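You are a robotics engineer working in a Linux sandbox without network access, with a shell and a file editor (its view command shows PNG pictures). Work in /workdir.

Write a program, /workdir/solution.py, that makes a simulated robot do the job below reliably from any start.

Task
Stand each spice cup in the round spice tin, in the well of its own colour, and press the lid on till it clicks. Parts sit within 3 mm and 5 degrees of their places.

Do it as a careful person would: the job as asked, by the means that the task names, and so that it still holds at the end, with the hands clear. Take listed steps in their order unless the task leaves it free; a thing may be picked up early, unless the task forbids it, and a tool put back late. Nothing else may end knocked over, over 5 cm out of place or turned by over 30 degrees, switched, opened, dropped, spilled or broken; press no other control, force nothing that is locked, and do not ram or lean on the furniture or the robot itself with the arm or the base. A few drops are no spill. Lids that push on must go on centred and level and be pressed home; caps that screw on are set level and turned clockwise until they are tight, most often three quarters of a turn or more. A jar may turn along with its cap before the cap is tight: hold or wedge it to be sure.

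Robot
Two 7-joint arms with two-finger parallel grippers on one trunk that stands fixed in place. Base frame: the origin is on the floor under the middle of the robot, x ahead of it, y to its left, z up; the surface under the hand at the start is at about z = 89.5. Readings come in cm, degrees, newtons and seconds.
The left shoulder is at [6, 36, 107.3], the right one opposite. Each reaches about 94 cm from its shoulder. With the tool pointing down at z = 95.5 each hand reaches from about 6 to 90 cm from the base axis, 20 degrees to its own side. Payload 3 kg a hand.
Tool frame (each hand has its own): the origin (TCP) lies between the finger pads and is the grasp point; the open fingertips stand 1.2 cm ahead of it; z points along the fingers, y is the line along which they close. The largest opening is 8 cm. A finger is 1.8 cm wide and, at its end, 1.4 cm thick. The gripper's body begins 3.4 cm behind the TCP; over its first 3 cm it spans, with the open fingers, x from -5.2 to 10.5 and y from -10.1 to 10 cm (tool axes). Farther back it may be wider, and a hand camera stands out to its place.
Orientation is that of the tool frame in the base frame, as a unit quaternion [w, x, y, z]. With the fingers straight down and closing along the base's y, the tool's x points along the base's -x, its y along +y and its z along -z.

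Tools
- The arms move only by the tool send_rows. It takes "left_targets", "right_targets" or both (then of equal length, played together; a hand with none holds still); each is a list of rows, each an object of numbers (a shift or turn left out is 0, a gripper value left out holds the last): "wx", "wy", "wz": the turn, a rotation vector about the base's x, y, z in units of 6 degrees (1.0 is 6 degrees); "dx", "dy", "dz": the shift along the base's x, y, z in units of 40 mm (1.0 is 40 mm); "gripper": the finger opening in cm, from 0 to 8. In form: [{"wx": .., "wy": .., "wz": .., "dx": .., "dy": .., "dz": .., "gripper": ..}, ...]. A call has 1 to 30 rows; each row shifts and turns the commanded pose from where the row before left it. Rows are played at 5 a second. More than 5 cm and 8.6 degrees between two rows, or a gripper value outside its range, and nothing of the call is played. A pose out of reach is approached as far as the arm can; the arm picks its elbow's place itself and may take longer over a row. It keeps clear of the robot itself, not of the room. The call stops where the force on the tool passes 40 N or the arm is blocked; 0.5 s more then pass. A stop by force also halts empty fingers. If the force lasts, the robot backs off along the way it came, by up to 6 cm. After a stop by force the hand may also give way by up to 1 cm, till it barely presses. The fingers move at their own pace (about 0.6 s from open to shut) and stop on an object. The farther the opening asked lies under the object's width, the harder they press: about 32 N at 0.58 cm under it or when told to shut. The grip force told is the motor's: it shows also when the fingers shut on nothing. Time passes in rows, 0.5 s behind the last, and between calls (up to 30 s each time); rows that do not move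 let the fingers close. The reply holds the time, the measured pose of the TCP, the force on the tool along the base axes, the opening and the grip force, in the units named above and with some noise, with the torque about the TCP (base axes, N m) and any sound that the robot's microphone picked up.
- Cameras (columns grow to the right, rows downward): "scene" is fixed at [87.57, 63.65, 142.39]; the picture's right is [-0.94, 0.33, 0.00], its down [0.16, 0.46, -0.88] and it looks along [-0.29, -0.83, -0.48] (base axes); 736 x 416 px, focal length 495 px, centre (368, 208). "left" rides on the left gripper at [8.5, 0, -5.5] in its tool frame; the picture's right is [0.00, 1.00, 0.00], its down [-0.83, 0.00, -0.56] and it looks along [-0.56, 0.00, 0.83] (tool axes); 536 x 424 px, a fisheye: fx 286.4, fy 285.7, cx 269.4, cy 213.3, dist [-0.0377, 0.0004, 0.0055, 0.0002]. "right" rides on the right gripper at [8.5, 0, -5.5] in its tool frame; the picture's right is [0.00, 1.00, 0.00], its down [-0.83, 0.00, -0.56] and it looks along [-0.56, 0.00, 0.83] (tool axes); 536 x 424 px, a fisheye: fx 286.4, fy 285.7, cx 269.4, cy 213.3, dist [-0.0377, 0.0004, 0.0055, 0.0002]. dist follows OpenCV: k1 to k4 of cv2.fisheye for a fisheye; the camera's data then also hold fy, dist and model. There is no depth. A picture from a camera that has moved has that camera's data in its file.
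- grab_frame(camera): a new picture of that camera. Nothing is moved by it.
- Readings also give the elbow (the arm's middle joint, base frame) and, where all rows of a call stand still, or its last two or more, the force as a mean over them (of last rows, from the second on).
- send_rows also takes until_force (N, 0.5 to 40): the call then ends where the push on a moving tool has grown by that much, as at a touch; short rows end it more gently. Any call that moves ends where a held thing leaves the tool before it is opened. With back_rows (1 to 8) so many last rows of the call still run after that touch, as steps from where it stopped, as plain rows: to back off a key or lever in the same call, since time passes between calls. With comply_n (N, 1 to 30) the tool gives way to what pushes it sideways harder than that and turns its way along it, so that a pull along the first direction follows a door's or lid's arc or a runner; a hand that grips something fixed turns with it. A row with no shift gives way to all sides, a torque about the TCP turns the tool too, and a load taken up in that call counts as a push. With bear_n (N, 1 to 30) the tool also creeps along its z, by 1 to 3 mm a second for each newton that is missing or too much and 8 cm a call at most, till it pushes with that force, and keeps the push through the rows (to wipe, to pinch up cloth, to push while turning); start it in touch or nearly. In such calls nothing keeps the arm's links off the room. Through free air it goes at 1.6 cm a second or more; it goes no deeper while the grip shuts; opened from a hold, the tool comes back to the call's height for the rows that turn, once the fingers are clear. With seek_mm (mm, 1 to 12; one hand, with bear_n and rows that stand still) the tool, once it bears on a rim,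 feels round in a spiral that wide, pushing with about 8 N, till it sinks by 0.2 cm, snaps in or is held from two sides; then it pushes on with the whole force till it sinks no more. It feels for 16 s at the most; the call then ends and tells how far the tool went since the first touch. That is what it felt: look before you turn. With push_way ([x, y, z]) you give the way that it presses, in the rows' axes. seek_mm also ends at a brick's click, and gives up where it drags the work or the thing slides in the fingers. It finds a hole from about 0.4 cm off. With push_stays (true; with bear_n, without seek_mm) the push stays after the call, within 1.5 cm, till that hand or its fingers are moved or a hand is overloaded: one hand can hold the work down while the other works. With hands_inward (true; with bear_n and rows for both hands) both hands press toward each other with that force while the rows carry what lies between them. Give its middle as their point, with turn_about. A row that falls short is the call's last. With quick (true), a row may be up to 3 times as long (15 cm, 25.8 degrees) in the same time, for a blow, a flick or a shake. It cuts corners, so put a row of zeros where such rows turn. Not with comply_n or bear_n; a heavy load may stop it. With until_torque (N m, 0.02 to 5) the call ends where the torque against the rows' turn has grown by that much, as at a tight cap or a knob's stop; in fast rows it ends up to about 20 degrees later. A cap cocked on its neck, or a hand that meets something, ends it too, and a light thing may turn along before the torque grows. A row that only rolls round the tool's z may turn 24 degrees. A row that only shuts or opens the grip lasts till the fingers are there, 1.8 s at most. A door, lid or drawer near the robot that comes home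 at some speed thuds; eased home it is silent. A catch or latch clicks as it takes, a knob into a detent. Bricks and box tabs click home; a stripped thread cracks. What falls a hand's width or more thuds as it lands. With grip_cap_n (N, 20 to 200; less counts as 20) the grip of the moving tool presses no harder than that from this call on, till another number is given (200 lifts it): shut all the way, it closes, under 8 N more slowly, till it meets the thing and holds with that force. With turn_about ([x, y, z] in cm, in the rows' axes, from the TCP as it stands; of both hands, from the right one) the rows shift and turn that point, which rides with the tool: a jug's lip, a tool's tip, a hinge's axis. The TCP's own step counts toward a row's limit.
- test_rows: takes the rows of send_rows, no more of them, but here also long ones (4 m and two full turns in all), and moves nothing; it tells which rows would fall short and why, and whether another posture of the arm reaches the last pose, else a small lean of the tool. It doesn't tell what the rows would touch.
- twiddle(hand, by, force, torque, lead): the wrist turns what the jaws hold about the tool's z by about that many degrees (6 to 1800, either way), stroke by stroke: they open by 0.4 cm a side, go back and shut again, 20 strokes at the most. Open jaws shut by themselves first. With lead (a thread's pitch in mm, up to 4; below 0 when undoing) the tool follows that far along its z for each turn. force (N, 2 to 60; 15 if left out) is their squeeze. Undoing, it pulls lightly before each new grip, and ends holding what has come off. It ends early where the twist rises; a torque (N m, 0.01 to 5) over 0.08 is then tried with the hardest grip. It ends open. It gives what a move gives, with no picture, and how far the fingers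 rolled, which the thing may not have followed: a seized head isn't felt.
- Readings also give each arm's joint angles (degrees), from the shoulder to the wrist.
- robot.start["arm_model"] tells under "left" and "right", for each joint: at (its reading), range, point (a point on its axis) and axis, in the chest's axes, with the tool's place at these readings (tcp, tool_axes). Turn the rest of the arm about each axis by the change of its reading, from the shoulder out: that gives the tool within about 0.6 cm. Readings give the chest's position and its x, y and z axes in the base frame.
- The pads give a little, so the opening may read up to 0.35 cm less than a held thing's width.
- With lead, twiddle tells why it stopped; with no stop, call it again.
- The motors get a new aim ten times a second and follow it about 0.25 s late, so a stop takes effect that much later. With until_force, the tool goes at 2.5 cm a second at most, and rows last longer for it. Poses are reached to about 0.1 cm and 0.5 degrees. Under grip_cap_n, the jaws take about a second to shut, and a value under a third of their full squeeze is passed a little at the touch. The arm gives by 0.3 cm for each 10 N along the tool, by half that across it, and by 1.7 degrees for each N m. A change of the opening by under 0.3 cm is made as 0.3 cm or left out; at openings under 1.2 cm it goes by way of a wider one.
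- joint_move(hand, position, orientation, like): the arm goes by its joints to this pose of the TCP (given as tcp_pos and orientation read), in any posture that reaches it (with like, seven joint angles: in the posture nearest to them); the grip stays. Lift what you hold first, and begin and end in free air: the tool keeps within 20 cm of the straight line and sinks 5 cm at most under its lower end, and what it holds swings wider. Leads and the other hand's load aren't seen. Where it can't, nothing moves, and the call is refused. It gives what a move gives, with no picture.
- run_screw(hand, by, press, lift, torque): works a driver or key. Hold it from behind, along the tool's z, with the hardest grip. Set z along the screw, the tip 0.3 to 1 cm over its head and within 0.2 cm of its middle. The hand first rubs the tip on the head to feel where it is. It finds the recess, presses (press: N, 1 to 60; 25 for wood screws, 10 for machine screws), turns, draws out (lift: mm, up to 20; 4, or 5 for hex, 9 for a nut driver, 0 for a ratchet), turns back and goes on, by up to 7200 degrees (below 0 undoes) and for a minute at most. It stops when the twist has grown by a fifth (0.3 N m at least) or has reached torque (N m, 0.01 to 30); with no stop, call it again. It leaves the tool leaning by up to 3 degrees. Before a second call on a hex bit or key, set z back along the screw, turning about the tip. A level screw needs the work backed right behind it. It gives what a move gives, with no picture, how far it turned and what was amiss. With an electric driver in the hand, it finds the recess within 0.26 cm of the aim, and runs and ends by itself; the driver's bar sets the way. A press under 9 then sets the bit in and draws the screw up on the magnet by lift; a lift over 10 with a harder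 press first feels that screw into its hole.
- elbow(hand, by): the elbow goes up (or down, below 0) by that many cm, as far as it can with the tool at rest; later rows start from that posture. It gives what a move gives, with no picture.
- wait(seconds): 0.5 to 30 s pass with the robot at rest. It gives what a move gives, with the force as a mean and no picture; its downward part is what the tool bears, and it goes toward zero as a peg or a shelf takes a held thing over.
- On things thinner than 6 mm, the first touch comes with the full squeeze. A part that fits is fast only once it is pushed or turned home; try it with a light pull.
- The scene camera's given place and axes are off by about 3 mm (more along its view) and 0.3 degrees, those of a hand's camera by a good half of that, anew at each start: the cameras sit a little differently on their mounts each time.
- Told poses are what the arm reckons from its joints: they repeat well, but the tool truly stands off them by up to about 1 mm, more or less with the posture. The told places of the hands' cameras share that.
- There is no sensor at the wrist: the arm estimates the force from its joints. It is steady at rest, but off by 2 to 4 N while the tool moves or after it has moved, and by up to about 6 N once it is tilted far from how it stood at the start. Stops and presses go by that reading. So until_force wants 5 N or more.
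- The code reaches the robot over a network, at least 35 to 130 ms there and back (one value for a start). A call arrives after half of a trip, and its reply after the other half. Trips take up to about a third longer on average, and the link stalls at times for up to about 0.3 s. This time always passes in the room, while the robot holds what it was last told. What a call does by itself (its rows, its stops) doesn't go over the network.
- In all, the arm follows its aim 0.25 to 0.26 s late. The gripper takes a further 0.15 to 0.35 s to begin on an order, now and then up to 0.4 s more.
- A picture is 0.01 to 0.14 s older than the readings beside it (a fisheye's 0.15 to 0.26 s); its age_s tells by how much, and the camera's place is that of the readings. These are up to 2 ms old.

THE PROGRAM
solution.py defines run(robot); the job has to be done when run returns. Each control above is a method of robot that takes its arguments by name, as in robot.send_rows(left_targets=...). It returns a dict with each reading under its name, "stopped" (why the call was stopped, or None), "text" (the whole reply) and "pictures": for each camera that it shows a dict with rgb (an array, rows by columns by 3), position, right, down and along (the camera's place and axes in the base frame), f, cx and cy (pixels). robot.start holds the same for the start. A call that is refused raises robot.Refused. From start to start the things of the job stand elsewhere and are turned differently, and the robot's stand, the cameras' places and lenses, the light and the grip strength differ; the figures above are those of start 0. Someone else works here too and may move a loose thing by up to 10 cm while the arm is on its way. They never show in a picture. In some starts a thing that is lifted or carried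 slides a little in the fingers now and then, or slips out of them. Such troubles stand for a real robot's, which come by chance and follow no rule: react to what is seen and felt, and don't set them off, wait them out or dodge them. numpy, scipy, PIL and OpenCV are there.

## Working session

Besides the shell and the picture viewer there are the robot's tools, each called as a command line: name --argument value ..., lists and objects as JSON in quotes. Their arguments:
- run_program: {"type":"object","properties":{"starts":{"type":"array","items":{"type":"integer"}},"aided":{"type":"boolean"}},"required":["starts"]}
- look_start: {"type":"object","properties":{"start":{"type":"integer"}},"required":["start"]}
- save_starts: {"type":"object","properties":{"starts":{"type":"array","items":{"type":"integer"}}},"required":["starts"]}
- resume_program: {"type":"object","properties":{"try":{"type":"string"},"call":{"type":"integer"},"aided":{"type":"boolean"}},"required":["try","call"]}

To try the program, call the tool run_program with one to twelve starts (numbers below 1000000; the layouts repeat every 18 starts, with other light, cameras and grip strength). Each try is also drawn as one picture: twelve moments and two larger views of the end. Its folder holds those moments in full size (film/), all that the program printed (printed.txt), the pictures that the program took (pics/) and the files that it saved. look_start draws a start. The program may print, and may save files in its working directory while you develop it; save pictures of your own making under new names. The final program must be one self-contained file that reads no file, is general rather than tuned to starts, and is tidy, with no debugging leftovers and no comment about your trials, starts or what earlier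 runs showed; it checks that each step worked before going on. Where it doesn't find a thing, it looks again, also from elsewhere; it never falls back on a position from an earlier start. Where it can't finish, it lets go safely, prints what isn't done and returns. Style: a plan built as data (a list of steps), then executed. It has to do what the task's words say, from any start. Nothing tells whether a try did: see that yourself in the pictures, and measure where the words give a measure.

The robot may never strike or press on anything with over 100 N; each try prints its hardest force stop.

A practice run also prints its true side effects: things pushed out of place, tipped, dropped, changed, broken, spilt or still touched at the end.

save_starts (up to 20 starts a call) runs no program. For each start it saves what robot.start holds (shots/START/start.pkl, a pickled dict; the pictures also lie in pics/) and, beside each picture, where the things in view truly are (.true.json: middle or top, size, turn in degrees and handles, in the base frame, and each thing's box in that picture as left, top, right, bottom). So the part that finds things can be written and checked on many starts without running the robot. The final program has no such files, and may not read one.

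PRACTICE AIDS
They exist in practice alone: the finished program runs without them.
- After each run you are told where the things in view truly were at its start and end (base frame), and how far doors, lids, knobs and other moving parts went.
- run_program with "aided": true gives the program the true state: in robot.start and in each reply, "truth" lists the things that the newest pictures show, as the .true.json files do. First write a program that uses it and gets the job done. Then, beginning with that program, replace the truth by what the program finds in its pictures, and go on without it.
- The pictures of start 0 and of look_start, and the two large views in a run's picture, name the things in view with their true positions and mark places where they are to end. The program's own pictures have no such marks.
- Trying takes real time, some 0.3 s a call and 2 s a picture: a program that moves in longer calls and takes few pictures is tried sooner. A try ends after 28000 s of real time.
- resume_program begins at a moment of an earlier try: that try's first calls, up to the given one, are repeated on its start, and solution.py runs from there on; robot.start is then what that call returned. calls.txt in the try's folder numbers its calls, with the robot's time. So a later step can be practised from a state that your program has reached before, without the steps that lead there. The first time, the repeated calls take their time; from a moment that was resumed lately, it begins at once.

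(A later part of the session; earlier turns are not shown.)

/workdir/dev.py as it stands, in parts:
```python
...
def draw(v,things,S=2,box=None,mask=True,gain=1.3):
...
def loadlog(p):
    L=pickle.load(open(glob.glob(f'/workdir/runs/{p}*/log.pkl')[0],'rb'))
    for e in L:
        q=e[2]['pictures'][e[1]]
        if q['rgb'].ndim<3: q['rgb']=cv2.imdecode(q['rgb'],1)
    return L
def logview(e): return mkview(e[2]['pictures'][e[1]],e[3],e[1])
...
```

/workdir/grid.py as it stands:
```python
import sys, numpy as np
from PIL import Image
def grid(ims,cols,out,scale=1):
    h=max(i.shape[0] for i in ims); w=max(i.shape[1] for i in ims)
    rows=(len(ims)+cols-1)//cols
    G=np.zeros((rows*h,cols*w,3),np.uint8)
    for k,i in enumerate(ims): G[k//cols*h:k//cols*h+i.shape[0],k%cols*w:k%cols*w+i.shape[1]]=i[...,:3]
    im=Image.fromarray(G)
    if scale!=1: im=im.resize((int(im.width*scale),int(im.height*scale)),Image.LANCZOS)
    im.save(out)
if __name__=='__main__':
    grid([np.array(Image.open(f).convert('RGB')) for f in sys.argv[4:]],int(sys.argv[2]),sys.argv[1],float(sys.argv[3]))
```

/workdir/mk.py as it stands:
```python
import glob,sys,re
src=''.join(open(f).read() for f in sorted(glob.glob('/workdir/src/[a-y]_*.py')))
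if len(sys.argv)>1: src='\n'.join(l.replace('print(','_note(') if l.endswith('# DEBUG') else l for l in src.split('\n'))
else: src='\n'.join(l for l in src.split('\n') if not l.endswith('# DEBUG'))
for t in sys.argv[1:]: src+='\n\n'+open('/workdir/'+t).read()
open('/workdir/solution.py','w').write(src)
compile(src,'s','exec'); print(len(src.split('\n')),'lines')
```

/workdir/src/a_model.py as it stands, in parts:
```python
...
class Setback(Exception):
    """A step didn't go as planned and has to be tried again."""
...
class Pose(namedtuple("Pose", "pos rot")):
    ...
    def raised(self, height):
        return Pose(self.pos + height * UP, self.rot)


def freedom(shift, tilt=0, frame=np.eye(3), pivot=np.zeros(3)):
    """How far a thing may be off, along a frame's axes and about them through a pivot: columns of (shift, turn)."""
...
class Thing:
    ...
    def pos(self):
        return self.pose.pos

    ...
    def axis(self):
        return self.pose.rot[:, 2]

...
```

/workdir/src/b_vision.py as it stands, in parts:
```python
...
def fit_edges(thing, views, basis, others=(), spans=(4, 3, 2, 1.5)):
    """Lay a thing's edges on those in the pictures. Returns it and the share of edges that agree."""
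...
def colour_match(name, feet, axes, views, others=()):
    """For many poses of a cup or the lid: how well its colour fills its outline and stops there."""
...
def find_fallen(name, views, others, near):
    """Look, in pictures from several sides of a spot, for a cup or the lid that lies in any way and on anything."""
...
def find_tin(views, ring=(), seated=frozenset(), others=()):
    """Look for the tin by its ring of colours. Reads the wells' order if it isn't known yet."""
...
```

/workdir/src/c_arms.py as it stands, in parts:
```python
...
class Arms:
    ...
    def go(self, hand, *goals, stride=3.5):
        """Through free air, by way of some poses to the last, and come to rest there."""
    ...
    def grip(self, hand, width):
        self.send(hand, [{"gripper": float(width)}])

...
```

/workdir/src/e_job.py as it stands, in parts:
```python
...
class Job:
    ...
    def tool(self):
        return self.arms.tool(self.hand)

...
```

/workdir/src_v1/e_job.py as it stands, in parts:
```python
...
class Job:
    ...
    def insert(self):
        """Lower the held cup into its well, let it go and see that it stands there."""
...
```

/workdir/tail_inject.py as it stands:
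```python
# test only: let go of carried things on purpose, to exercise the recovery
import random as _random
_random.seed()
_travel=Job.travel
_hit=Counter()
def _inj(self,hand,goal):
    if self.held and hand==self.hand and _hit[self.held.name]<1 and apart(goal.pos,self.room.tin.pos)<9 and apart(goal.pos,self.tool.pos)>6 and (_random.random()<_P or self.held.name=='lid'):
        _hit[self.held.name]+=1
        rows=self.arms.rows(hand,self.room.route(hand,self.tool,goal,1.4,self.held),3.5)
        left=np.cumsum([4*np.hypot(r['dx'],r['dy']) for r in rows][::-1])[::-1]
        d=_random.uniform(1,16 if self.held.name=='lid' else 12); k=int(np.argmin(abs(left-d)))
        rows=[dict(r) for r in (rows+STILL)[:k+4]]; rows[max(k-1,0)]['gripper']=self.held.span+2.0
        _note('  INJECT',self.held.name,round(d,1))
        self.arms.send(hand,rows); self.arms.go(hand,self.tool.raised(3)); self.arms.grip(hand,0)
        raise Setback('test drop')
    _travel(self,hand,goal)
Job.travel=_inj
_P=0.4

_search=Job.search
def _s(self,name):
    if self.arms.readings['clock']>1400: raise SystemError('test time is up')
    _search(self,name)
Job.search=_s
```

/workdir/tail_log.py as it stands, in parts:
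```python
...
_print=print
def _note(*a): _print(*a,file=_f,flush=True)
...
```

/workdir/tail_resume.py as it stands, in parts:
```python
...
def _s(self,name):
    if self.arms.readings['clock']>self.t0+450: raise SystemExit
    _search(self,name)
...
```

```bash
cd /workdir; python - <<'E'
s=open('tail_inject.py').read()
s=s.replace("raise SystemError('test time is up')","raise SystemExit").replace('_P=0.4','_P=0.3')
s+='''
_aim=Job.aim_at_well
def _a(self):
    aim=_aim(self); n=self.held.name
    if not _hit[n] and _random.random()<.3:
        _hit[n]=1; _note('  INJECT above well',n)
        self.arms.go(self.hand,Pose(self.tool.pos+[_random.uniform(-.7,.7),_random.uniform(-.7,.7),0],self.tool.rot))
        self.arms.grip(self.hand,3.4); self.arms.go(self.hand,self.tool.raised(3)); self.arms.grip(self.hand,0)
        raise Setback('test drop')
    return aim
Job.aim_at_well=_a
_run2=run
def run(robot):
    try: _run2(robot)
    except SystemExit: _print('test time is up')
_P0=print
def print(*a):
    (_note if 'test drop' in a[0] else _P0)(*a)
'''
open('tail_inject.py','w').write(s)
E
python mk.py tail_log.py tail_inject.py
```

```text
1787 lines
```

run_program --starts '[9,0,14,7,12,5]' --aided true

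```text
start 9: the program crashed; ended at 1024 s after 374 calls; force stops 0; side effects: mt elachi is still touched; picture: runs/023_start9/film.png
truly, at the start (base frame, cm): spice tin middle [76.0, -10.5, 92.3], turned -90.0 degrees; turmeric cup middle [62.0, -2.8, 91.9], turned -20.0 degrees; chilli cup middle [78.5, 16.1, 91.9], turned 142.0 degrees; elachi cup middle [75.5, 24.5, 91.9], turned -179.0 degrees; salt cup middle [67.3, 25.9, 91.9], turned -144.0 degrees; jeera cup middle [66.7, 5.8, 91.9], turned -53.0 degrees; pepper cup middle [86.7, 4.9, 91.9], turned -167.0 degrees; cloves cup middle [76.4, 7.7, 91.9], turned -106.0 degrees; masala cup middle [86.2, 30.4, 91.9], turned -48.0 degrees; spice tin lid middle [73.8, -31.6, 91.5], turned 79.0 degrees
truly, at the end (base frame, cm): spice tin middle [76.0, -10.5, 92.3], turned -90.0 degrees; turmeric cup middle [81.8, -10.5, 92.3], turned 151.0 degrees; chilli cup middle [79.6, -6.0, 92.3], turned 173.0 degrees; elachi cup middle [74.7, -5.0, 99.4], turned 141.0 degrees; salt cup middle [71.2, -8.4, 92.3], turned -123.0 degrees; jeera cup middle [63.8, -19.2, 91.9], turned 31.0 degrees; pepper cup middle [74.7, -16.2, 92.3], turned -136.0 degrees; cloves cup middle [79.7, -15.1, 92.3], turned -25.0 degrees; masala cup middle [86.2, 30.4, 91.9], turned -48.0 degrees; spice tin lid middle [73.8, -31.6, 91.5], turned 79.0 degrees; water jug middle [100.0, -4.3, 97.0], turned 90.0 degrees; cup of amasi starter middle [95.0, 13.0, 92.8], turned -90.0 degrees; fourth bench drawer middle [82.9, -21.3, 76.2], slid to 0.0 (shut 0.0, open 39.0); dial middle [95.0, -39.0, 94.3], turned to 0.0 degrees (shut 0.0, open 355.0); third bench drawer middle [82.9, 26.2, 76.2], slid to 0.0 (shut 0.0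, open 39.0); kitchen timer middle [95.0, -39.0, 91.2], turned -90.0 degrees
truly, parts that move: third bench drawer slides from 0 (shut) to 390 (open) mm: 0 at the start, 0 to 0 on the way, 0 at the end; dial turns from 0 (shut) to 355 (open) degrees: 0 at the start, 0 to 0 on the way, 0 at the end; filter tap turns from 0 (shut) to 50 (open) degrees: -0 at the start, -0 to -0 on the way, -0 at the end; fourth bench drawer slides from 0 (shut) to 390 (open) mm: 0 at the start, 0 to 0 on the way, 0 at the end; kitchen scale tare button slides from 0 (shut) to 2 (open) mm: -0 at the start, -0 to -0 on the way, -0 at the end; roti press lid turns from 0 (shut) to 100 (open) degrees: 100 at the start, 100 to 100 on the way, 100 at the end
Trying to stand the yellow cup in its well: stopped in row 7 (right hand): the held thing left the tool.
Trying to stand the purple cup in its well: stopped in row 5 (right hand): the held thing left the tool.
Trying to stand the red cup in its well: stopped in row 7 (left hand): the held thing left the tool.
Traceback (most recent call last):
  File "solution.py", line 1782, in run
    try: _run2(robot)
         ~~~~~^^^^^^^
  File "solution.py", line 1738, in run
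    try: _run(r)
         ~~~~^^^
  File "solution.py", line 1706, in run
    undone += plan if undone else execute(job, plan)
                                  ~~~~~~~^^^^^^^^^^^
  File "solution.py", line 1694, in execute
    take_turn(job, step)
    ~~~~~~~~~^^^^^^^^^^^
  File "solution.py", line 1681, in take_turn
    setback = attempt(step.goal, step.action)
  File "solution.py", line 1669, in attempt
    action()
    ~~~~~~^^
  File "solution.py", line 1607, in seat_cup
    if not cup.stands_on_bench and self.make_room(cup):
                                   ~~~~~~~~~~~~~~^^^^^
  File "solution.py", line 1545, in make_room
    self.put_down(self.pick(neighbour).spot)
    ~~~~~~~~~~~~~^^^^^^^^^^^^^^^^^^^^^^^^^^^
  File "solution.py", line 1436, in put_down
    for spot in self.room.free_spots(self.held, near)]
                ~~~~~~~~~~~~~~~~~~~~^^^^^^^^^^^^^^^^^
  File "solution.py", line 1191, in free_spots
    costs = apart(cells, near) + 3 * np.maximum(5 - room, 0) + 2 * np.maximum(INLAND - inland, 0)
            ~~~~~^^^^^^^^^^^^^
  File "solution.py", line 78, in apart
    return np.linalg.norm((np.asarray(a) - b)[..., :2], axis=-1)
                           ~~~~~~~~~~~~~~^~~
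TypeError: unsupported operand type(s) for -: 'float' and 'NoneType'

start 0: the program ran to its end; ended at 941 s after 410 calls; force stops 0; side effects: none; picture: runs/023_start0/film.png
truly, at the start (base frame, cm): spice tin middle [73.9, -26.9, 92.3], turned 170.0 degrees; turmeric cup middle [71.4, 15.7, 91.9], turned 108.0 degrees; chilli cup middle [76.9, -10.3, 91.9], turned -35.0 degrees; elachi cup middle [66.8, -10.4, 91.9], turned 87.0 degrees; salt cup middle [75.1, -0.5, 91.9], turned 48.0 degrees; jeera cup middle [59.8, -9.6, 91.9], turned -163.0 degrees; pepper cup middle [87.3, 12.8, 91.9], turned -55.0 degrees; cloves cup middle [61.3, -0.1, 91.9], turned -108.0 degrees; masala cup middle [61.0, 10.1, 91.9], turned -82.0 degrees; spice tin lid middle [73.5, -50.5, 91.5], turned 18.0 degrees; water jug middle [95.0, -19.3, 97.0], turned 90.0 degrees
truly, at the end (base frame, cm): spice tin middle [73.9, -26.9, 92.3], turned 171.0 degrees; turmeric cup middle [73.0, -32.6, 92.3], turned 140.0 degrees; chilli cup middle [77.8, -31.3, 92.3], turned 35.0 degrees; elachi cup middle [79.7, -26.6, 92.3], turned 13.0 degrees; salt cup middle [77.3, -22.0, 92.3], turned 39.0 degrees; jeera cup middle [72.2, -21.2, 92.3], turned -61.0 degrees; pepper cup middle [68.5, -24.7, 92.3], turned -91.0 degrees; cloves cup middle [68.7, -29.8, 92.3], turned -129.0 degrees; masala cup middle [73.9, -27.0, 92.3], turned -121.0 degrees; spice tin lid middle [73.9, -26.9, 95.9], turned 43.0 degrees
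truly, parts that move: third bench drawer slides from 0 (shut) to 390 (open) mm: 0 at the start, 0 to 0 on the way, 0 at the end; roti press lid turns from 0 (shut) to 100 (open) degrees: 100 at the start, 100 to 100 on the way, 100 at the end; dial turns from 0 (shut) to 355 (open) degrees: 0 at the start, 0 to 0 on the way, 0 at the end; fourth bench drawer slides from 0 (shut) to 390 (open) mm: 0 at the start, 0 to 0 on the way, 0 at the end; filter tap turns from 0 (shut) to 50 (open) degrees: -0 at the start, -0 to -0 on the way, -0 at the end; kitchen scale tare button slides from 0 (shut) to 2 (open) mm: -0 at the start, -0 to -0 on the way, -0 at the end
Trying to stand the black cup in its well: stopped in row 8 (left hand): the held thing left the tool.
Trying to stand the yellow cup in its well: stopped in row 5 (right hand): the held thing left the tool.

start 14: the program ran to its end; ended at 730 s after 321 calls; force stops 0; side effects: none; picture: runs/023_start14/film.png
truly, at the start (base frame, cm): spice tin middle [70.9, -20.4, 92.3], turned 93.0 degrees; turmeric cup middle [66.1, 17.1, 91.9], turned 62.0 degrees; chilli cup middle [75.1, -2.7, 91.9], turned 164.0 degrees; elachi cup middle [78.0, 20.1, 91.9], turned -112.0 degrees; salt cup middle [63.3, 7.3, 91.9], turned -180.0 degrees; jeera cup middle [57.3, 16.3, 91.9], turned 122.0 degrees; pepper cup middle [56.5, -4.8, 91.9], turned -24.0 degrees; cloves cup middle [64.7, -3.1, 91.9], turned -81.0 degrees; masala cup middle [76.2, 7.3, 91.9], turned 162.0 degrees; spice tin lid middle [68.5, -43.7, 91.5], turned -68.0 degrees; dial middle [85.0, -49.0, 94.3], turned to 0.0 degrees (shut 0.0, open 355.0); cup of amasi starter middle [85.0, 3.0, 92.8], turned -90.0 degrees
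truly, at the end (base frame, cm): spice tin middle [70.9, -20.4, 92.3], turned 93.0 degrees; turmeric cup middle [65.2, -20.7, 92.3], turned 12.0 degrees; chilli cup middle [67.6, -25.1, 92.3], turned -171.0 degrees; elachi cup middle [72.6, -26.0, 92.3], turned -91.0 degrees; salt cup middle [76.4, -22.6, 92.3], turned 110.0 degrees; jeera cup middle [76.1, -17.5, 92.3], turned 105.0 degrees; pepper cup middle [72.0, -14.6, 92.3], turned -3.0 degrees; cloves cup middle [67.1, -16.0, 92.3], turned -67.0 degrees; masala cup middle [71.0, -20.4, 92.3], turned 152.0 degrees; spice tin lid middle [70.9, -20.4, 95.9], turned -117.0 degrees; dial middle [85.0, -49.0, 94.3], turned to 0.0 degrees (shut 0.0, open 355.0)
truly, parts that move: dial turns from 0 (shut) to 355 (open) degrees: 0 at the start, 0 to 0 on the way, 0 at the end; roti press lid turns from 0 (shut) to 100 (open) degrees: 100 at the start, 100 to 100 on the way, 100 at the end; third bench drawer slides from 0 (shut) to 390 (open) mm: 0 at the start, 0 to 0 on the way, 0 at the end; fourth bench drawer slides from 0 (shut) to 390 (open) mm: 0 at the start, 0 to 0 on the way, 0 at the end; filter tap turns from 0 (shut) to 50 (open) degrees: -0 at the start, -0 to -0 on the way, -0 at the end; kitchen scale tare button slides from 0 (shut) to 2 (open) mm: -0 at the start, -0 to -0 on the way, -0 at the end

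start 7: the program ran to its end; ended at 609 s after 272 calls; force stops 0; side effects: none; picture: runs/023_start7/film.png
truly, at the start (base frame, cm): spice tin middle [64.6, -14.3, 92.3], turned -100.0 degrees; turmeric cup middle [56.1, 12.8, 91.9], turned -108.0 degrees; chilli cup middle [79.8, -5.8, 91.9], turned -177.0 degrees; elachi cup middle [60.7, 0.2, 91.9], turned 168.0 degrees; salt cup middle [56.8, 24.3, 91.9], turned -160.0 degrees; jeera cup middle [63.1, 8.0, 91.9], turned 175.0 degrees; pepper cup middle [68.9, 22.1, 91.9], turned -128.0 degrees; cloves cup middle [74.5, 2.3, 91.9], turned -175.0 degrees; masala cup middle [73.9, 12.8, 91.9], turned -92.0 degrees; spice tin lid middle [63.1, -36.9, 91.5], turned -170.0 degrees; cup of amasi starter middle [85.0, 8.0, 92.8], turned -90.0 degrees; third bench drawer middle [72.9, 21.2, 76.2], slid to 0.0 (shut 0.0, open 39.0)
truly, at the end (base frame, cm): spice tin middle [64.6, -14.3, 92.3], turned -100.0 degrees; turmeric cup middle [70.5, -15.3, 92.3], turned 171.0 degrees; chilli cup middle [69.0, -10.4, 92.3], turned -137.0 degrees; elachi cup middle [64.4, -8.5, 92.3], turned -148.0 degrees; salt cup middle [59.8, -10.9, 92.3], turned 179.0 degrees; jeera cup middle [59.1, -15.9, 92.3], turned 143.0 degrees; pepper cup middle [62.4, -19.7, 92.3], turned 170.0 degrees; cloves cup middle [67.5, -19.4, 92.3], turned -159.0 degrees; masala cup middle [64.7, -14.3, 92.3], turned -92.0 degrees; spice tin lid middle [64.6, -14.3, 95.9], turned -177.0 degrees; dial middle [85.0, -44.0, 94.3], turned to 0.0 degrees (shut 0.0, open 355.0)
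truly, parts that move: third bench drawer slides from 0 (shut) to 390 (open) mm: 0 at the start, 0 to 0 on the way, 0 at the end; dial turns from 0 (shut) to 355 (open) degrees: 0 at the start, 0 to 0 on the way, 0 at the end; roti press lid turns from 0 (shut) to 100 (open) degrees: 100 at the start, 100 to 100 on the way, 100 at the end; fourth bench drawer slides from 0 (shut) to 390 (open) mm: 0 at the start, 0 to 0 on the way, 0 at the end; filter tap turns from 0 (shut) to 50 (open) degrees: -0 at the start, -0 to -0 on the way, -0 at the end; kitchen scale tare button slides from 0 (shut) to 2 (open) mm: -0 at the start, -0 to -0 on the way, -0 at the end

start 12: the program ran to its end; ended at 668 s after 293 calls; force stops 0; side effects: none; picture: runs/023_start12/film.png
truly, at the start (base frame, cm): spice tin middle [71.0, -10.5, 92.3], turned -90.0 degrees; turmeric cup middle [71.7, 15.8, 91.9], turned -43.0 degrees; chilli cup middle [80.1, 12.9, 91.9], turned 123.0 degrees; elachi cup middle [63.5, 12.7, 91.9], turned 105.0 degrees; salt cup middle [63.5, 30.1, 91.9], turned 149.0 degrees; jeera cup middle [62.4, 5.0, 91.9], turned -83.0 degrees; pepper cup middle [72.1, 5.7, 91.9], turned -12.0 degrees; cloves cup middle [86.7, -17.2, 91.9], turned -7.0 degrees; masala cup middle [80.8, 22.8, 91.9], turned -80.0 degrees; spice tin lid middle [68.5, -31.6, 91.5], turned 82.0 degrees; dial middle [90.0, -39.0, 94.3], turned to 0.0 degrees (shut 0.0, open 355.0); kitchen timer middle [90.0, -39.0, 91.2], turned -90.0 degrees; fourth bench drawer middle [77.9, -21.3, 76.2], slid to 0.0 (shut 0.0, open 39.0); water jug middle [95.0, -4.3, 97.0], turned 90.0 degrees; filter tap middle [106.1, -25.0, 108.7], turned to -0.0 degrees (shut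 0.0, open 50.0)
truly, at the end (base frame, cm): spice tin middle [71.0, -10.5, 92.3], turned -90.0 degrees; turmeric cup middle [76.9, -10.6, 92.3], turned -82.0 degrees; chilli cup middle [74.6, -6.0, 92.3], turned -167.0 degrees; elachi cup middle [69.8, -4.8, 92.3], turned 147.0 degrees; salt cup middle [65.7, -8.0, 92.3], turned 135.0 degrees; jeera cup middle [65.8, -13.1, 92.3], turned -86.0 degrees; pepper cup middle [69.8, -16.1, 92.3], turned 71.0 degrees; spice tin lid middle [71.0, -10.5, 95.9], turned 54.0 degrees
truly, parts that move: dial turns from 0 (shut) to 355 (open) degrees: 0 at the start, 0 to 0 on the way, 0 at the end; fourth bench drawer slides from 0 (shut) to 390 (open) mm: 0 at the start, 0 to 0 on the way, 0 at the end; filter tap turns from 0 (shut) to 50 (open) degrees: -0 at the start, -0 to -0 on the way, -0 at the end; third bench drawer slides from 0 (shut) to 390 (open) mm: 0 at the start, 0 to 0 on the way, 0 at the end; roti press lid turns from 0 (shut) to 100 (open) degrees: 100 at the start, 100 to 100 on the way, 100 at the end; kitchen scale tare button slides from 0 (shut) to 2 (open) mm: -0 at the start, -0 to -0 on the way, -0 at the end
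Trying to stand the black cup in its well: stopped in row 7 (right hand): the held thing left the tool.
Trying to stand the black cup in its well: no grasp has room enough.
Trying to stand the blue cup in its well: stopped in row 5 (right hand): the held thing left the tool.

start 5: the program ran to its end; ended at 1423 s after 445 calls; force stops 0; side effects: none; picture: runs/023_start5/film.png
truly, at the start (base frame, cm): spice tin middle [67.6, -10.0, 92.3], turned -93.0 degrees; turmeric cup middle [63.5, 19.1, 91.9], turned -90.0 degrees; chilli cup middle [59.5, 10.4, 91.9], turned 42.0 degrees; elachi cup middle [73.5, 16.9, 91.9], turned -7.0 degrees; salt cup middle [78.9, 29.8, 91.9], turned 86.0 degrees; jeera cup middle [61.5, 3.3, 91.9], turned -91.0 degrees; pepper cup middle [69.3, 30.4, 91.9], turned 117.0 degrees; cloves cup middle [82.5, -1.6, 91.9], turned 70.0 degrees; masala cup middle [80.5, 8.8, 91.9], turned 159.0 degrees; spice tin lid middle [69.0, -32.7, 91.5], turned -174.0 degrees
truly, at the end (base frame, cm): spice tin middle [67.7, -10.1, 92.3], turned -93.0 degrees; turmeric cup middle [73.6, -10.4, 92.3], turned -149.0 degrees; chilli cup middle [71.7, -5.6, 92.3], turned 49.0 degrees; elachi cup middle [65.9, 15.6, 91.9], turned -37.0 degrees; salt cup middle [67.7, -3.9, 92.8], turned 40.0 degrees; jeera cup middle [62.9, -12.3, 93.1], turned 176.0 degrees; pepper cup middle [62.8, -7.1, 92.2], turned 18.0 degrees; cloves cup middle [71.0, -14.8, 92.3], turned 1.0 degrees; masala cup middle [80.9, -21.0, 91.9], turned -121.0 degrees; spice tin lid middle [69.0, -32.7, 91.5], turned -174.0 degrees; fourth bench drawer middle [77.9, -21.3, 76.2], slid to 0.0 (shut 0.0, open 39.0); water jug middle [95.0, -4.3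, 97.0], turned 90.0 degrees; cup of amasi starter middle [90.0, 13.0, 92.8], turned -90.0 degrees; dial middle [90.0, -39.0, 94.3], turned to 0.0 degrees (shut 0.0, open 355.0); kitchen timer middle [90.0, -39.0, 91.2], turned -90.0 degrees
truly, parts that move: third bench drawer slides from 0 (shut) to 390 (open) mm: 0 at the start, 0 to 0 on the way, 0 at the end; roti press lid turns from 0 (shut) to 100 (open) degrees: 100 at the start, 100 to 100 on the way, 100 at the end; dial turns from 0 (shut) to 355 (open) degrees: 0 at the start, 0 to 0 on the way, 0 at the end; fourth bench drawer slides from 0 (shut) to 390 (open) mm: 0 at the start, 0 to 0 on the way, 0 at the end; filter tap turns from 0 (shut) to 50 (open) degrees: -0 at the start, -0 to -0 on the way, -0 at the end; kitchen scale tare button slides from 0 (shut) to 2 (open) mm: -0 at the start, -0 to -0 on the way, -0 at the end
Trying to stand the red cup in its well: the fingers don't hold the red cup.
Trying to stand the orange cup in its well: the left arm fell short.
Trying to get the hand clear: the left arm fell short.
Trying to get the hand clear: the left arm fell short.
Trying to get the hand clear: the left arm fell short.
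Trying to stand the black cup in its well: no grasp has room enough.
Trying to stand the black cup in its well: no grasp has room enough.
Trying to stand the black cup in its well: no grasp has room enough.
Trying to stand the black cup in its well: no grasp has room enough.
Trying to stand the white cup in its well: the fingers met something on their way to the red cup.
Trying to stand the white cup in its well: no grasp has room enough.
Trying to stand the white cup in its well: no grasp has room enough.
Trying to stand the white cup in its well: no grasp has room enough.
Trying to stand the white cup in its well: no grasp has room enough.
Trying to stand the white cup in its well: no grasp has room enough.
Trying to stand the white cup in its well: no grasp has room enough.
Trying to stand the blue cup in its well: the blue cup isn't where it seemed to be.
test time is up
```

```bash
cd /workdir/runs; grep -n -E "INJECT|  find|Trying|Done|transfer|CRASH|  lay|probe|left the tool|short" 023_start9/trace.txt | grep -v "find tin" | sed 's/array//g' | sed -E 's/\["stopped.*/STOP/; s/ F \[.*left the tool.*/ SLIP/' | cut -c1-135 | tail -42
```

```text
314:  INJECT above well black
319:Trying to stand the black cup in its well: test drop.
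329:  find black 0.51 (([ 74.9 , -16.16,  89.49]), 0)
338:  find black 0.53 (([ 74.93, -16.23,  89.5 ]), 0)
342:  probe black -0.04 tilt 0
344:Done: stand the black cup in its well.
345:  transfer blue right Thing 1.06 None 50 lean 0 rel 0 gap [1.26] 3.5
349:  find blue 0.73 (([66.77,  5.95, 89.46]), 0)
355:  INJECT blue 10.9
359:Trying to stand the blue cup in its well: test drop.
377:  find blue 0.71 (([69.97, -3.77, 91.58]), 92)
378:  transfer blue left ClaspedCup 1.5 [55.66  6.04 91.47] -55 lean 20 rel 72 gap [1.07] 6.1
383:  find blue 0.91 (([69.89, -3.35, 91.98]), 90)
392:  lay [69.   6.  89.5] 3.9 45 24
396:  transfer blue right Thing 1.06 None 50 lean 0 rel 0 gap [1.39] 3.5
401:  find blue 0.69 (([69.82,  6.19, 89.47]), 0)
414:  short [-0.01  0.05 -0.04]
420:Done: stand the blue cup in its well.
421:  transfer red left Thing 0.32 [69.   4.  89.5] -40 lean 0 rel 0 gap [2.82] 3.5
426:  find red 0.93 (([78.54, 16.34, 89.55]), 0)
432:   [290] t=784.7 l n=10 [69.65, 4.61, 101.25] w 0.0 SLIP
433:Trying to stand the red cup in its well: stopped in row 7 (left hand): the held thing left the tool.
444:  find red 0.89 (([72.59,  7.11, 89.58]), 0)
445:  transfer red right Thing 1.25 None 50 lean 10 rel 10 gap [0.98] 3.5
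450:  find red 0.76 (([72.72,  6.91, 89.46]), 0)
463:  short [-0.01  0.02 -0.07]
469:Done: stand the red cup in its well.
470:  transfer green left Thing 1.72 None -30 lean 10 rel 10 gap [1.69] 3.5
475:  find green 0.93 (([75.44, 24.76, 89.54]), 0)
488:  short [ 0.04 -0.04  0.05]
494:Done: stand the green cup in its well.
495:  transfer white left Thing 1.44 None -30 lean 10 rel 10 gap [3.31] 3.5
499:  find white 0.91 (([67.23, 26.17, 89.55]), 0)
505:  INJECT white 5.1
509:Trying to stand the white cup in its well: test drop.
520:  find white 0.59 (([70.84, -7.84, 93.  ]), 132)
521:  transfer blue right Thing 1.89 [ 60.59 -16.4   92.52] 40 lean 0 rel 0 gap [0.63] 2.8
526:  find blue 0.69 (([ 70.47, -13.01,  89.88]), 8)
535:  lay [ 64.  -19.   89.5] 0.0 0 1
547:  find white 0.7 (([69.33, -7.03, 92.13]), 90)
548:  transfer green right SunkCup 2.33 None 90 lean 0 rel 0 gap [0.23] 3.5
552:  find green 0.68 (([74.66, -4.6 , 89.51]), 0)
```

```bash
cd /workdir/runs; grep -n -E "INJECT|  find|Trying|Done|transfer|CRASH|  lay|probe|left the tool" 023_start5/trace.txt | grep -v "find tin" | sed 's/array//g' | sed -E 's/\["stopped.*/STOP/; s/ F \[.*left the tool.*/ SLIP/' | cut -c1-135 | sed -n '10,200p' | awk '/orange/{p=1} p' | head -100
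```

```text
130:  transfer orange left Thing 1.04 None -20 lean 10 rel 10 gap [1.29] 3.5
135:  find orange 0.95 (([80.37,  9.02, 89.53]), 0)
153:  INJECT orange 7.1
157:Trying to stand the orange cup in its well: the left arm fell short.
161:Trying to get the hand clear: the left arm fell short.
164:Trying to get the hand clear: the left arm fell short.
167:Trying to get the hand clear: the left arm fell short.
177:  find orange 0.69 (([65.63, -2.88, 92.61]), 59)
178:  transfer orange right Thing 0.7 [57.54 -9.4  93.88] 116 lean 9 rel 60 gap [0.73] 2.8
183:  find orange 0.81 (([65.89, -3.07, 92.38]), 57)
192:  lay [66.   7.  89.5] 1.8 56 0
196:  transfer orange right Thing 0.06 None 60 lean 0 rel 0 gap [1.55] 3.5
200:  find orange 0.94 (([66.19,  6.85, 89.48]), 0)
219:Done: stand the orange cup in its well.
220:  transfer green left Thing 1.25 None -40 lean 0 rel 0 gap [2.51] 3.5
225:  find green 0.92 (([73.44, 17.1 , 89.51]), 0)
244:Done: stand the green cup in its well.
245:  transfer yellow right Thing 1.73 None 60 lean 10 rel 10 gap [3.27] 3.5
250:  find yellow 0.9 (([63.67, 19.05, 89.5 ]), 0)
264:  INJECT above well yellow
269:Trying to stand the yellow cup in its well: test drop.
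279:  find yellow 0.74 (([ 73.71, -10.63,  89.9 ]), 0)
283:  probe yellow -0.0 tilt 0
285:Done: stand the yellow cup in its well.
286:  transfer black left Thing 2.31 None -20 lean 10 rel 10 gap [3.32] 3.5
291:  find black 0.76 (([69.17, 30.56, 89.48]), 0)
297:  INJECT black 6.6
301:Trying to stand the black cup in its well: test drop.
321:  find black 0.52 (([64.13, -8.16, 93.48]), 114)
322:  transfer blue right Thing 2.44 [ 59.53 -13.67  92.4 ] 40 lean 12 rel 12 gap [0.31] 2.8
326:  find blue 0.79 (([ 62.44, -12.35,  89.93]), 2)
335:  lay [66.   6.  89.5] 0.1 12 1
347:  find black 0.57 (([62.72, -8.93, 93.75]), 132)
348:  transfer green left Thing 2.18 [54.29  3.87 92.41] -90 lean 12 rel 12 gap [0.59] 2.8
353:  find green 0.53 (([67.11, -4.25, 90.11]), 6)
362:  lay [66.  16.  89.5] 0.2 13 1
374:  find black 0.63 (([61.9 , -8.48, 93.83]), 129)
375:  transfer orange right Thing 0.16 [ 59.35 -13.24  92.63] 0 lean 0 rel 0 gap [0.9] 2.8
380:  find None 0.0 None
389:  find orange 0.86 (([ 67.87, -10.25,  89.89]), 1)
390:  transfer orange right Thing 0.14 [ 59.54 -13.69  92.34] 5 lean 11 rel 12 gap [0.98] 2.8
393:  find orange 0.92 (([ 67.74, -10.2 ,  89.93]), 1)
402:  lay [ 81.  -21.   89.5] 0.7 11 1
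414:  find black 0.63 (([62.28, -9.07, 93.53]), 127)
415:Trying to stand the black cup in its well: no grasp has room enough.
424:  find black 0.63 (([62.3 , -9.01, 93.62]), 129)
425:Trying to stand the black cup in its well: no grasp has room enough.
434:  find black 0.61 (([62.26, -9.06, 93.59]), 127)
435:Trying to stand the black cup in its well: no grasp has room enough.
444:  find black 0.62 (([62.31, -8.99, 93.52]), 129)
445:Trying to stand the black cup in its well: no grasp has room enough.
446:  transfer white left Thing 0.47 None -20 lean 0 rel 0 gap [3.33] 3.5
451:  find white 0.82 (([78.68, 29.94, 89.53]), 0)
457:  INJECT white 2.0
461:Trying to stand the white cup in its well: test drop.
472:  find white 0.73 (([65.2 , -4.18, 92.35]), 71)
473:  transfer red right Thing 4.91 [ 58.56 -11.47  92.63] 70 lean 24 rel 24 gap [0.17] 2.8
478:  find red 0.64 (([71.9 , -5.38, 89.52]), 0)
480:Trying to stand the white cup in its well: the fingers met something on their way to the red cup.
482:Trying to stand the white cup in its well: no grasp has room enough.
491:  find white 0.69 (([65.54, -4.66, 92.19]), 72)
492:Trying to stand the white cup in its well: no grasp has room enough.
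501:  find white 0.7 (([65.51, -4.68, 92.19]), 72)
502:Trying to stand the white cup in its well: no grasp has room enough.
511:  find white 0.69 (([65.49, -4.69, 92.22]), 72)
512:Trying to stand the white cup in its well: no grasp has room enough.
521:  find white 0.69 (([65.51, -4.66, 92.17]), 72)
522:Trying to stand the white cup in its well: no grasp has room enough.
531:  find white 0.71 (([65.54, -4.66, 92.14]), 72)
532:Trying to stand the white cup in its well: no grasp has room enough.
533:  transfer blue right Thing 0.94 None 50 lean 0 rel 0 gap [1.14] 3.5
537:  find blue 0.84 (([65.98,  5.94, 89.47]), 0)
547:  INJECT above well blue
552:Trying to stand the blue cup in its well: test drop.
563:  find blue 0.65 (([ 61.06, -13.02,  91.71]), 54)
564:  transfer blue left Thing 0.66 [50.16 -1.6  93.13] -166 lean 6 rel 48 gap [1.24] 2.8
569:  find None 0.0 None
579:  find blue 0.67 (([ 61.19, -12.89,  91.65]), 52)
580:  transfer blue left Thing 0.67 [50.21 -1.55 93.15] -168 lean 4 rel 48 gap [1.39] 2.8
584:  find None 0.0 None
594:  find blue 0.66 (([ 61.16, -12.94,  91.71]), 52)
595:  transfer blue left Thing 0.67 [50.18 -1.58 93.21] -168 lean 4 rel 48 gap [1.41] 2.8
599:  find None 0.0 None
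609:  find blue 0.64 (([ 61.08, -13.05,  91.66]), 55)
610:  transfer blue left Thing 0.65 [50.17 -1.59 93.06] -165 lean 7 rel 48 gap [1.16] 2.8
614:  find None 0.0 None
624:  find blue 0.66 (([ 61.18, -12.91,  91.65]), 52)
625:Trying to stand the blue cup in its well: the blue cup isn't where it seemed to be.
626:  transfer blue left Thing 0.68 [50.19 -1.56 93.15] -168 lean 4 rel 48 gap [1.39] 2.8
630:  find None 0.0 None
640:  find blue 0.66 (([ 61.2 , -12.91,  91.64]), 52)
641:  transfer blue left Thing 0.67 [50.21 -1.55 93.15] -167 lean 4 rel 48 gap [1.39] 2.8
645:  find None 0.0 None
655:  find blue 0.65 (([ 61.16, -12.9 ,  91.66]), 52)
656:  transfer blue left Thing 0.67 [50.2  -1.55 93.16] -167 lean 4 rel 48 gap [1.36] 2.8
660:  find None 0.0 None
670:  find blue 0.66 (([ 61.19, -12.9 ,  91.66]), 52)
671:  transfer blue left Thing 0.67 [50.2  -1.55 93.16] -168 lean 4 rel 48 gap [1.41] 2.8
675:  find None 0.0 None
```

```bash
cd /workdir; sed -n 150,168p runs/023_start5/trace.txt | sed 's/array//g' | cut -c1-250; grep -n "pic" runs/023_start5/trace.txt | awk -F: '$1>553 && $1<572'; cat zoom.py
```

```text
   [98] t=221.5 r n=10 [72.49, -19.09, 111.0] w 0.0 F [0.1, -0.4, 1.0]  
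   [99] pic 31 right
  find tin 0.75 (([ 67.78, -10.28,  89.45]), 0)
  INJECT orange 7.1
   [100] t=226.6 l n=21 [65.71, -4.76, 102.85] w 3.33 F [0.2, 0.4, 0.2]  ['left hand out of reach, approached as far as the arm can: row 18 (row 18: the arm would meet the other arm; short by 2.7 cm and 0.']
   [101] t=227.3 l n=6 [65.7, -4.77, 102.98] w 3.33 F [0.3, 0.3, -0.3]  ['left hand out of reach, approached as far as the arm can: row 1 (row 1: the arm would meet the other arm; short by 0.7 cm and 0.0 ']
   [102] t=228.1 l n=6 [65.7, -4.77, 102.96] w 3.33 F [0.3, 0.4, -0.3]  ['left hand out of reach, approached as far as the arm can: row 1 (row 1: the arm would meet the other arm; short by 0.7 cm and 0.0 ']
Trying to stand the orange cup in its well: the left arm fell short.
   [103] t=229.2 l n=1 [65.7, -4.77, 102.96] w 2.34 F [0.2, 0.3, -0.2]  
   [104] t=230.0 l n=7 [65.7, -4.77, 102.96] w 2.34 F [0.3, 0.5, -0.3]  ['left hand out of reach, approached as far as the arm can: row 1 (row 1: the arm would meet the other arm; short by 0.4 cm and 0.0 ']
   [105] t=230.8 l n=7 [65.7, -4.77, 102.96] w 2.34 F [0.2, 0.4, -0.2]  ['left hand out of reach, approached as far as the arm can: row 1 (row 1: the arm would meet the other arm; short by 0.4 cm and 0.0 ']
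Trying to get the hand clear: the left arm fell short.
   [106] t=231.5 l n=7 [65.7, -4.77, 102.96] w 2.34 F [0.3, 0.5, -0.3]  ['left hand out of reach, approached as far as the arm can: row 1 (row 1: the arm would meet the other arm; short by 0.4 cm and 0.0 ']
   [107] t=232.3 l n=7 [65.7, -4.77, 102.96] w 2.34 F [0.2, 0.4, -0.2]  ['left hand out of reach, approached as far as the arm can: row 1 (row 1: the arm would meet the other arm; short by 0.4 cm and 0.0 ']
Trying to get the hand clear: the left arm fell short.
   [108] t=233.1 l n=7 [65.7, -4.77, 102.96] w 2.34 F [0.3, 0.4, -0.3]  ['left hand out of reach, approached as far as the arm can: row 1 (row 1: the arm would meet the other arm; short by 0.4 cm and 0.0 ']
   [109] t=233.8 l n=7 [65.7, -4.77, 102.96] w 2.34 F [0.3, 0.4, -0.2]  ['left hand out of reach, approached as far as the arm can: row 1 (row 1: the arm would meet the other arm; short by 0.4 cm and 0.0 ']
Trying to get the hand clear: the left arm fell short.
   [110] t=237.6 r n=16 [46.03, -46.02, 116.01] w 0.0 F [-0.1, -0.2, 0.1]  
556:   [367] pic 116 right
558:   [369] pic 117 right
560:   [371] pic 118 right
568:   [375] pic 119 left
from dev import *
import sys
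L=pickle.load(open(f'runs/{sys.argv[1]}/log.pkl','rb')); P=np.array(list(map(float,sys.argv[2].split(',')))); ims=[]; h=int(sys.argv[3])
for k in map(int,sys.argv[4:]):
    e=L[k]; q=e[2]['pictures'][e[1]]; q['rgb']=cv2.imdecode(q['rgb'],1); v=logview(e); u=v.project(P).astype(int)
    im=np.pad(np.clip((v.picture['rgb']/255.)**.6*255,0,255).astype(np.uint8),((h,h),(h,h),(0,0)))[u[1]:u[1]+2*h,u[0]:u[0]+2*h]
    im=cv2.resize(im,(340,340),interpolation=cv2.INTER_CUBIC); cv2.putText(im,str(k),(5,22),0,.7,(255,255,0),2); ims.append(im)
grid(ims,4,'view/show.png',1)
```

```bash
cd /workdir; python zoom.py 023_start5 63,-11,93 110 116 117 118 119
```

```text
(no output)
```

View /workdir/view/show.png

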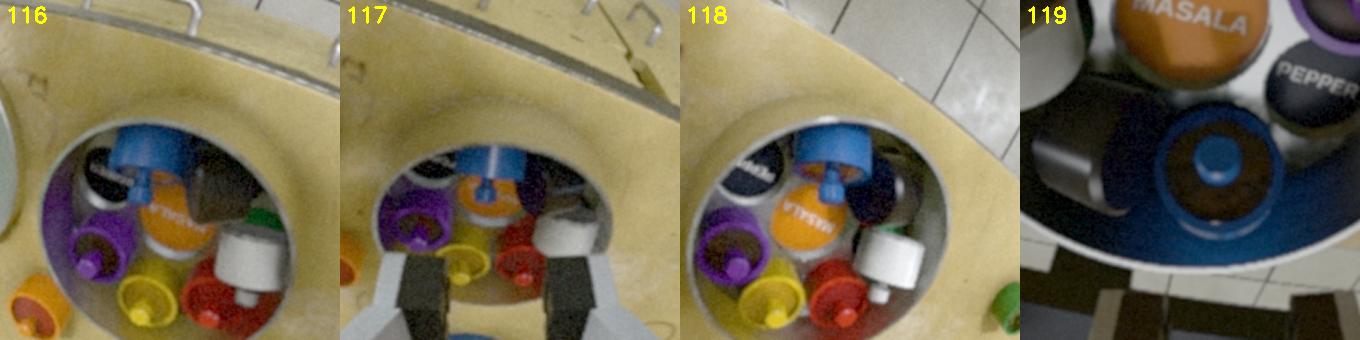

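```bash
cd /workdir; cat > /tmp/t.py <<'E'
import sys; sys.path.insert(0,'/workdir')
from dev import *
L=loadlog('023_start5'); V=[logview(L[k]) for k in (116,117,118)]; v=logview(L[119])
tin=find_tin(V,('yellow','red','green','white','blue','black','purple'),frozenset({'yellow','purple','red'})); print(tin.score,tin.thing.pos)
tin=tin.thing
s=find_fallen('blue',V,[tin],np.array([63,-11,92.])); print(s.score,s.thing.pos,s.thing.tilt)
th,sup=fit_edges(s.thing,[v],freedom(0.2,3),[tin],(6,4,3,2,1.5)); print('support',sup,th.pos,th.tilt,'match',colour_match('blue',th.pos[None],th.axis[None],[v],[tin]))
from PIL import Image
Image.fromarray(np.hstack([draw(v,[s.thing],1,mask=False,gain=2),draw(v,[th],1,mask=False,gain=2)])).save('/workdir/view/show.png')
E
OMP_NUM_THREADS=1 python /tmp/t.py
```

```text
0.6713563067921536 [ 67.88 -10.33  89.57]
0.6525983019106857 [ 61.04 -13.07  91.75] 55.01512252875562
support 0.3219376777504714 [ 60.9  -13.16  91.7 ] 57.283257171159356 match [0.46]
```

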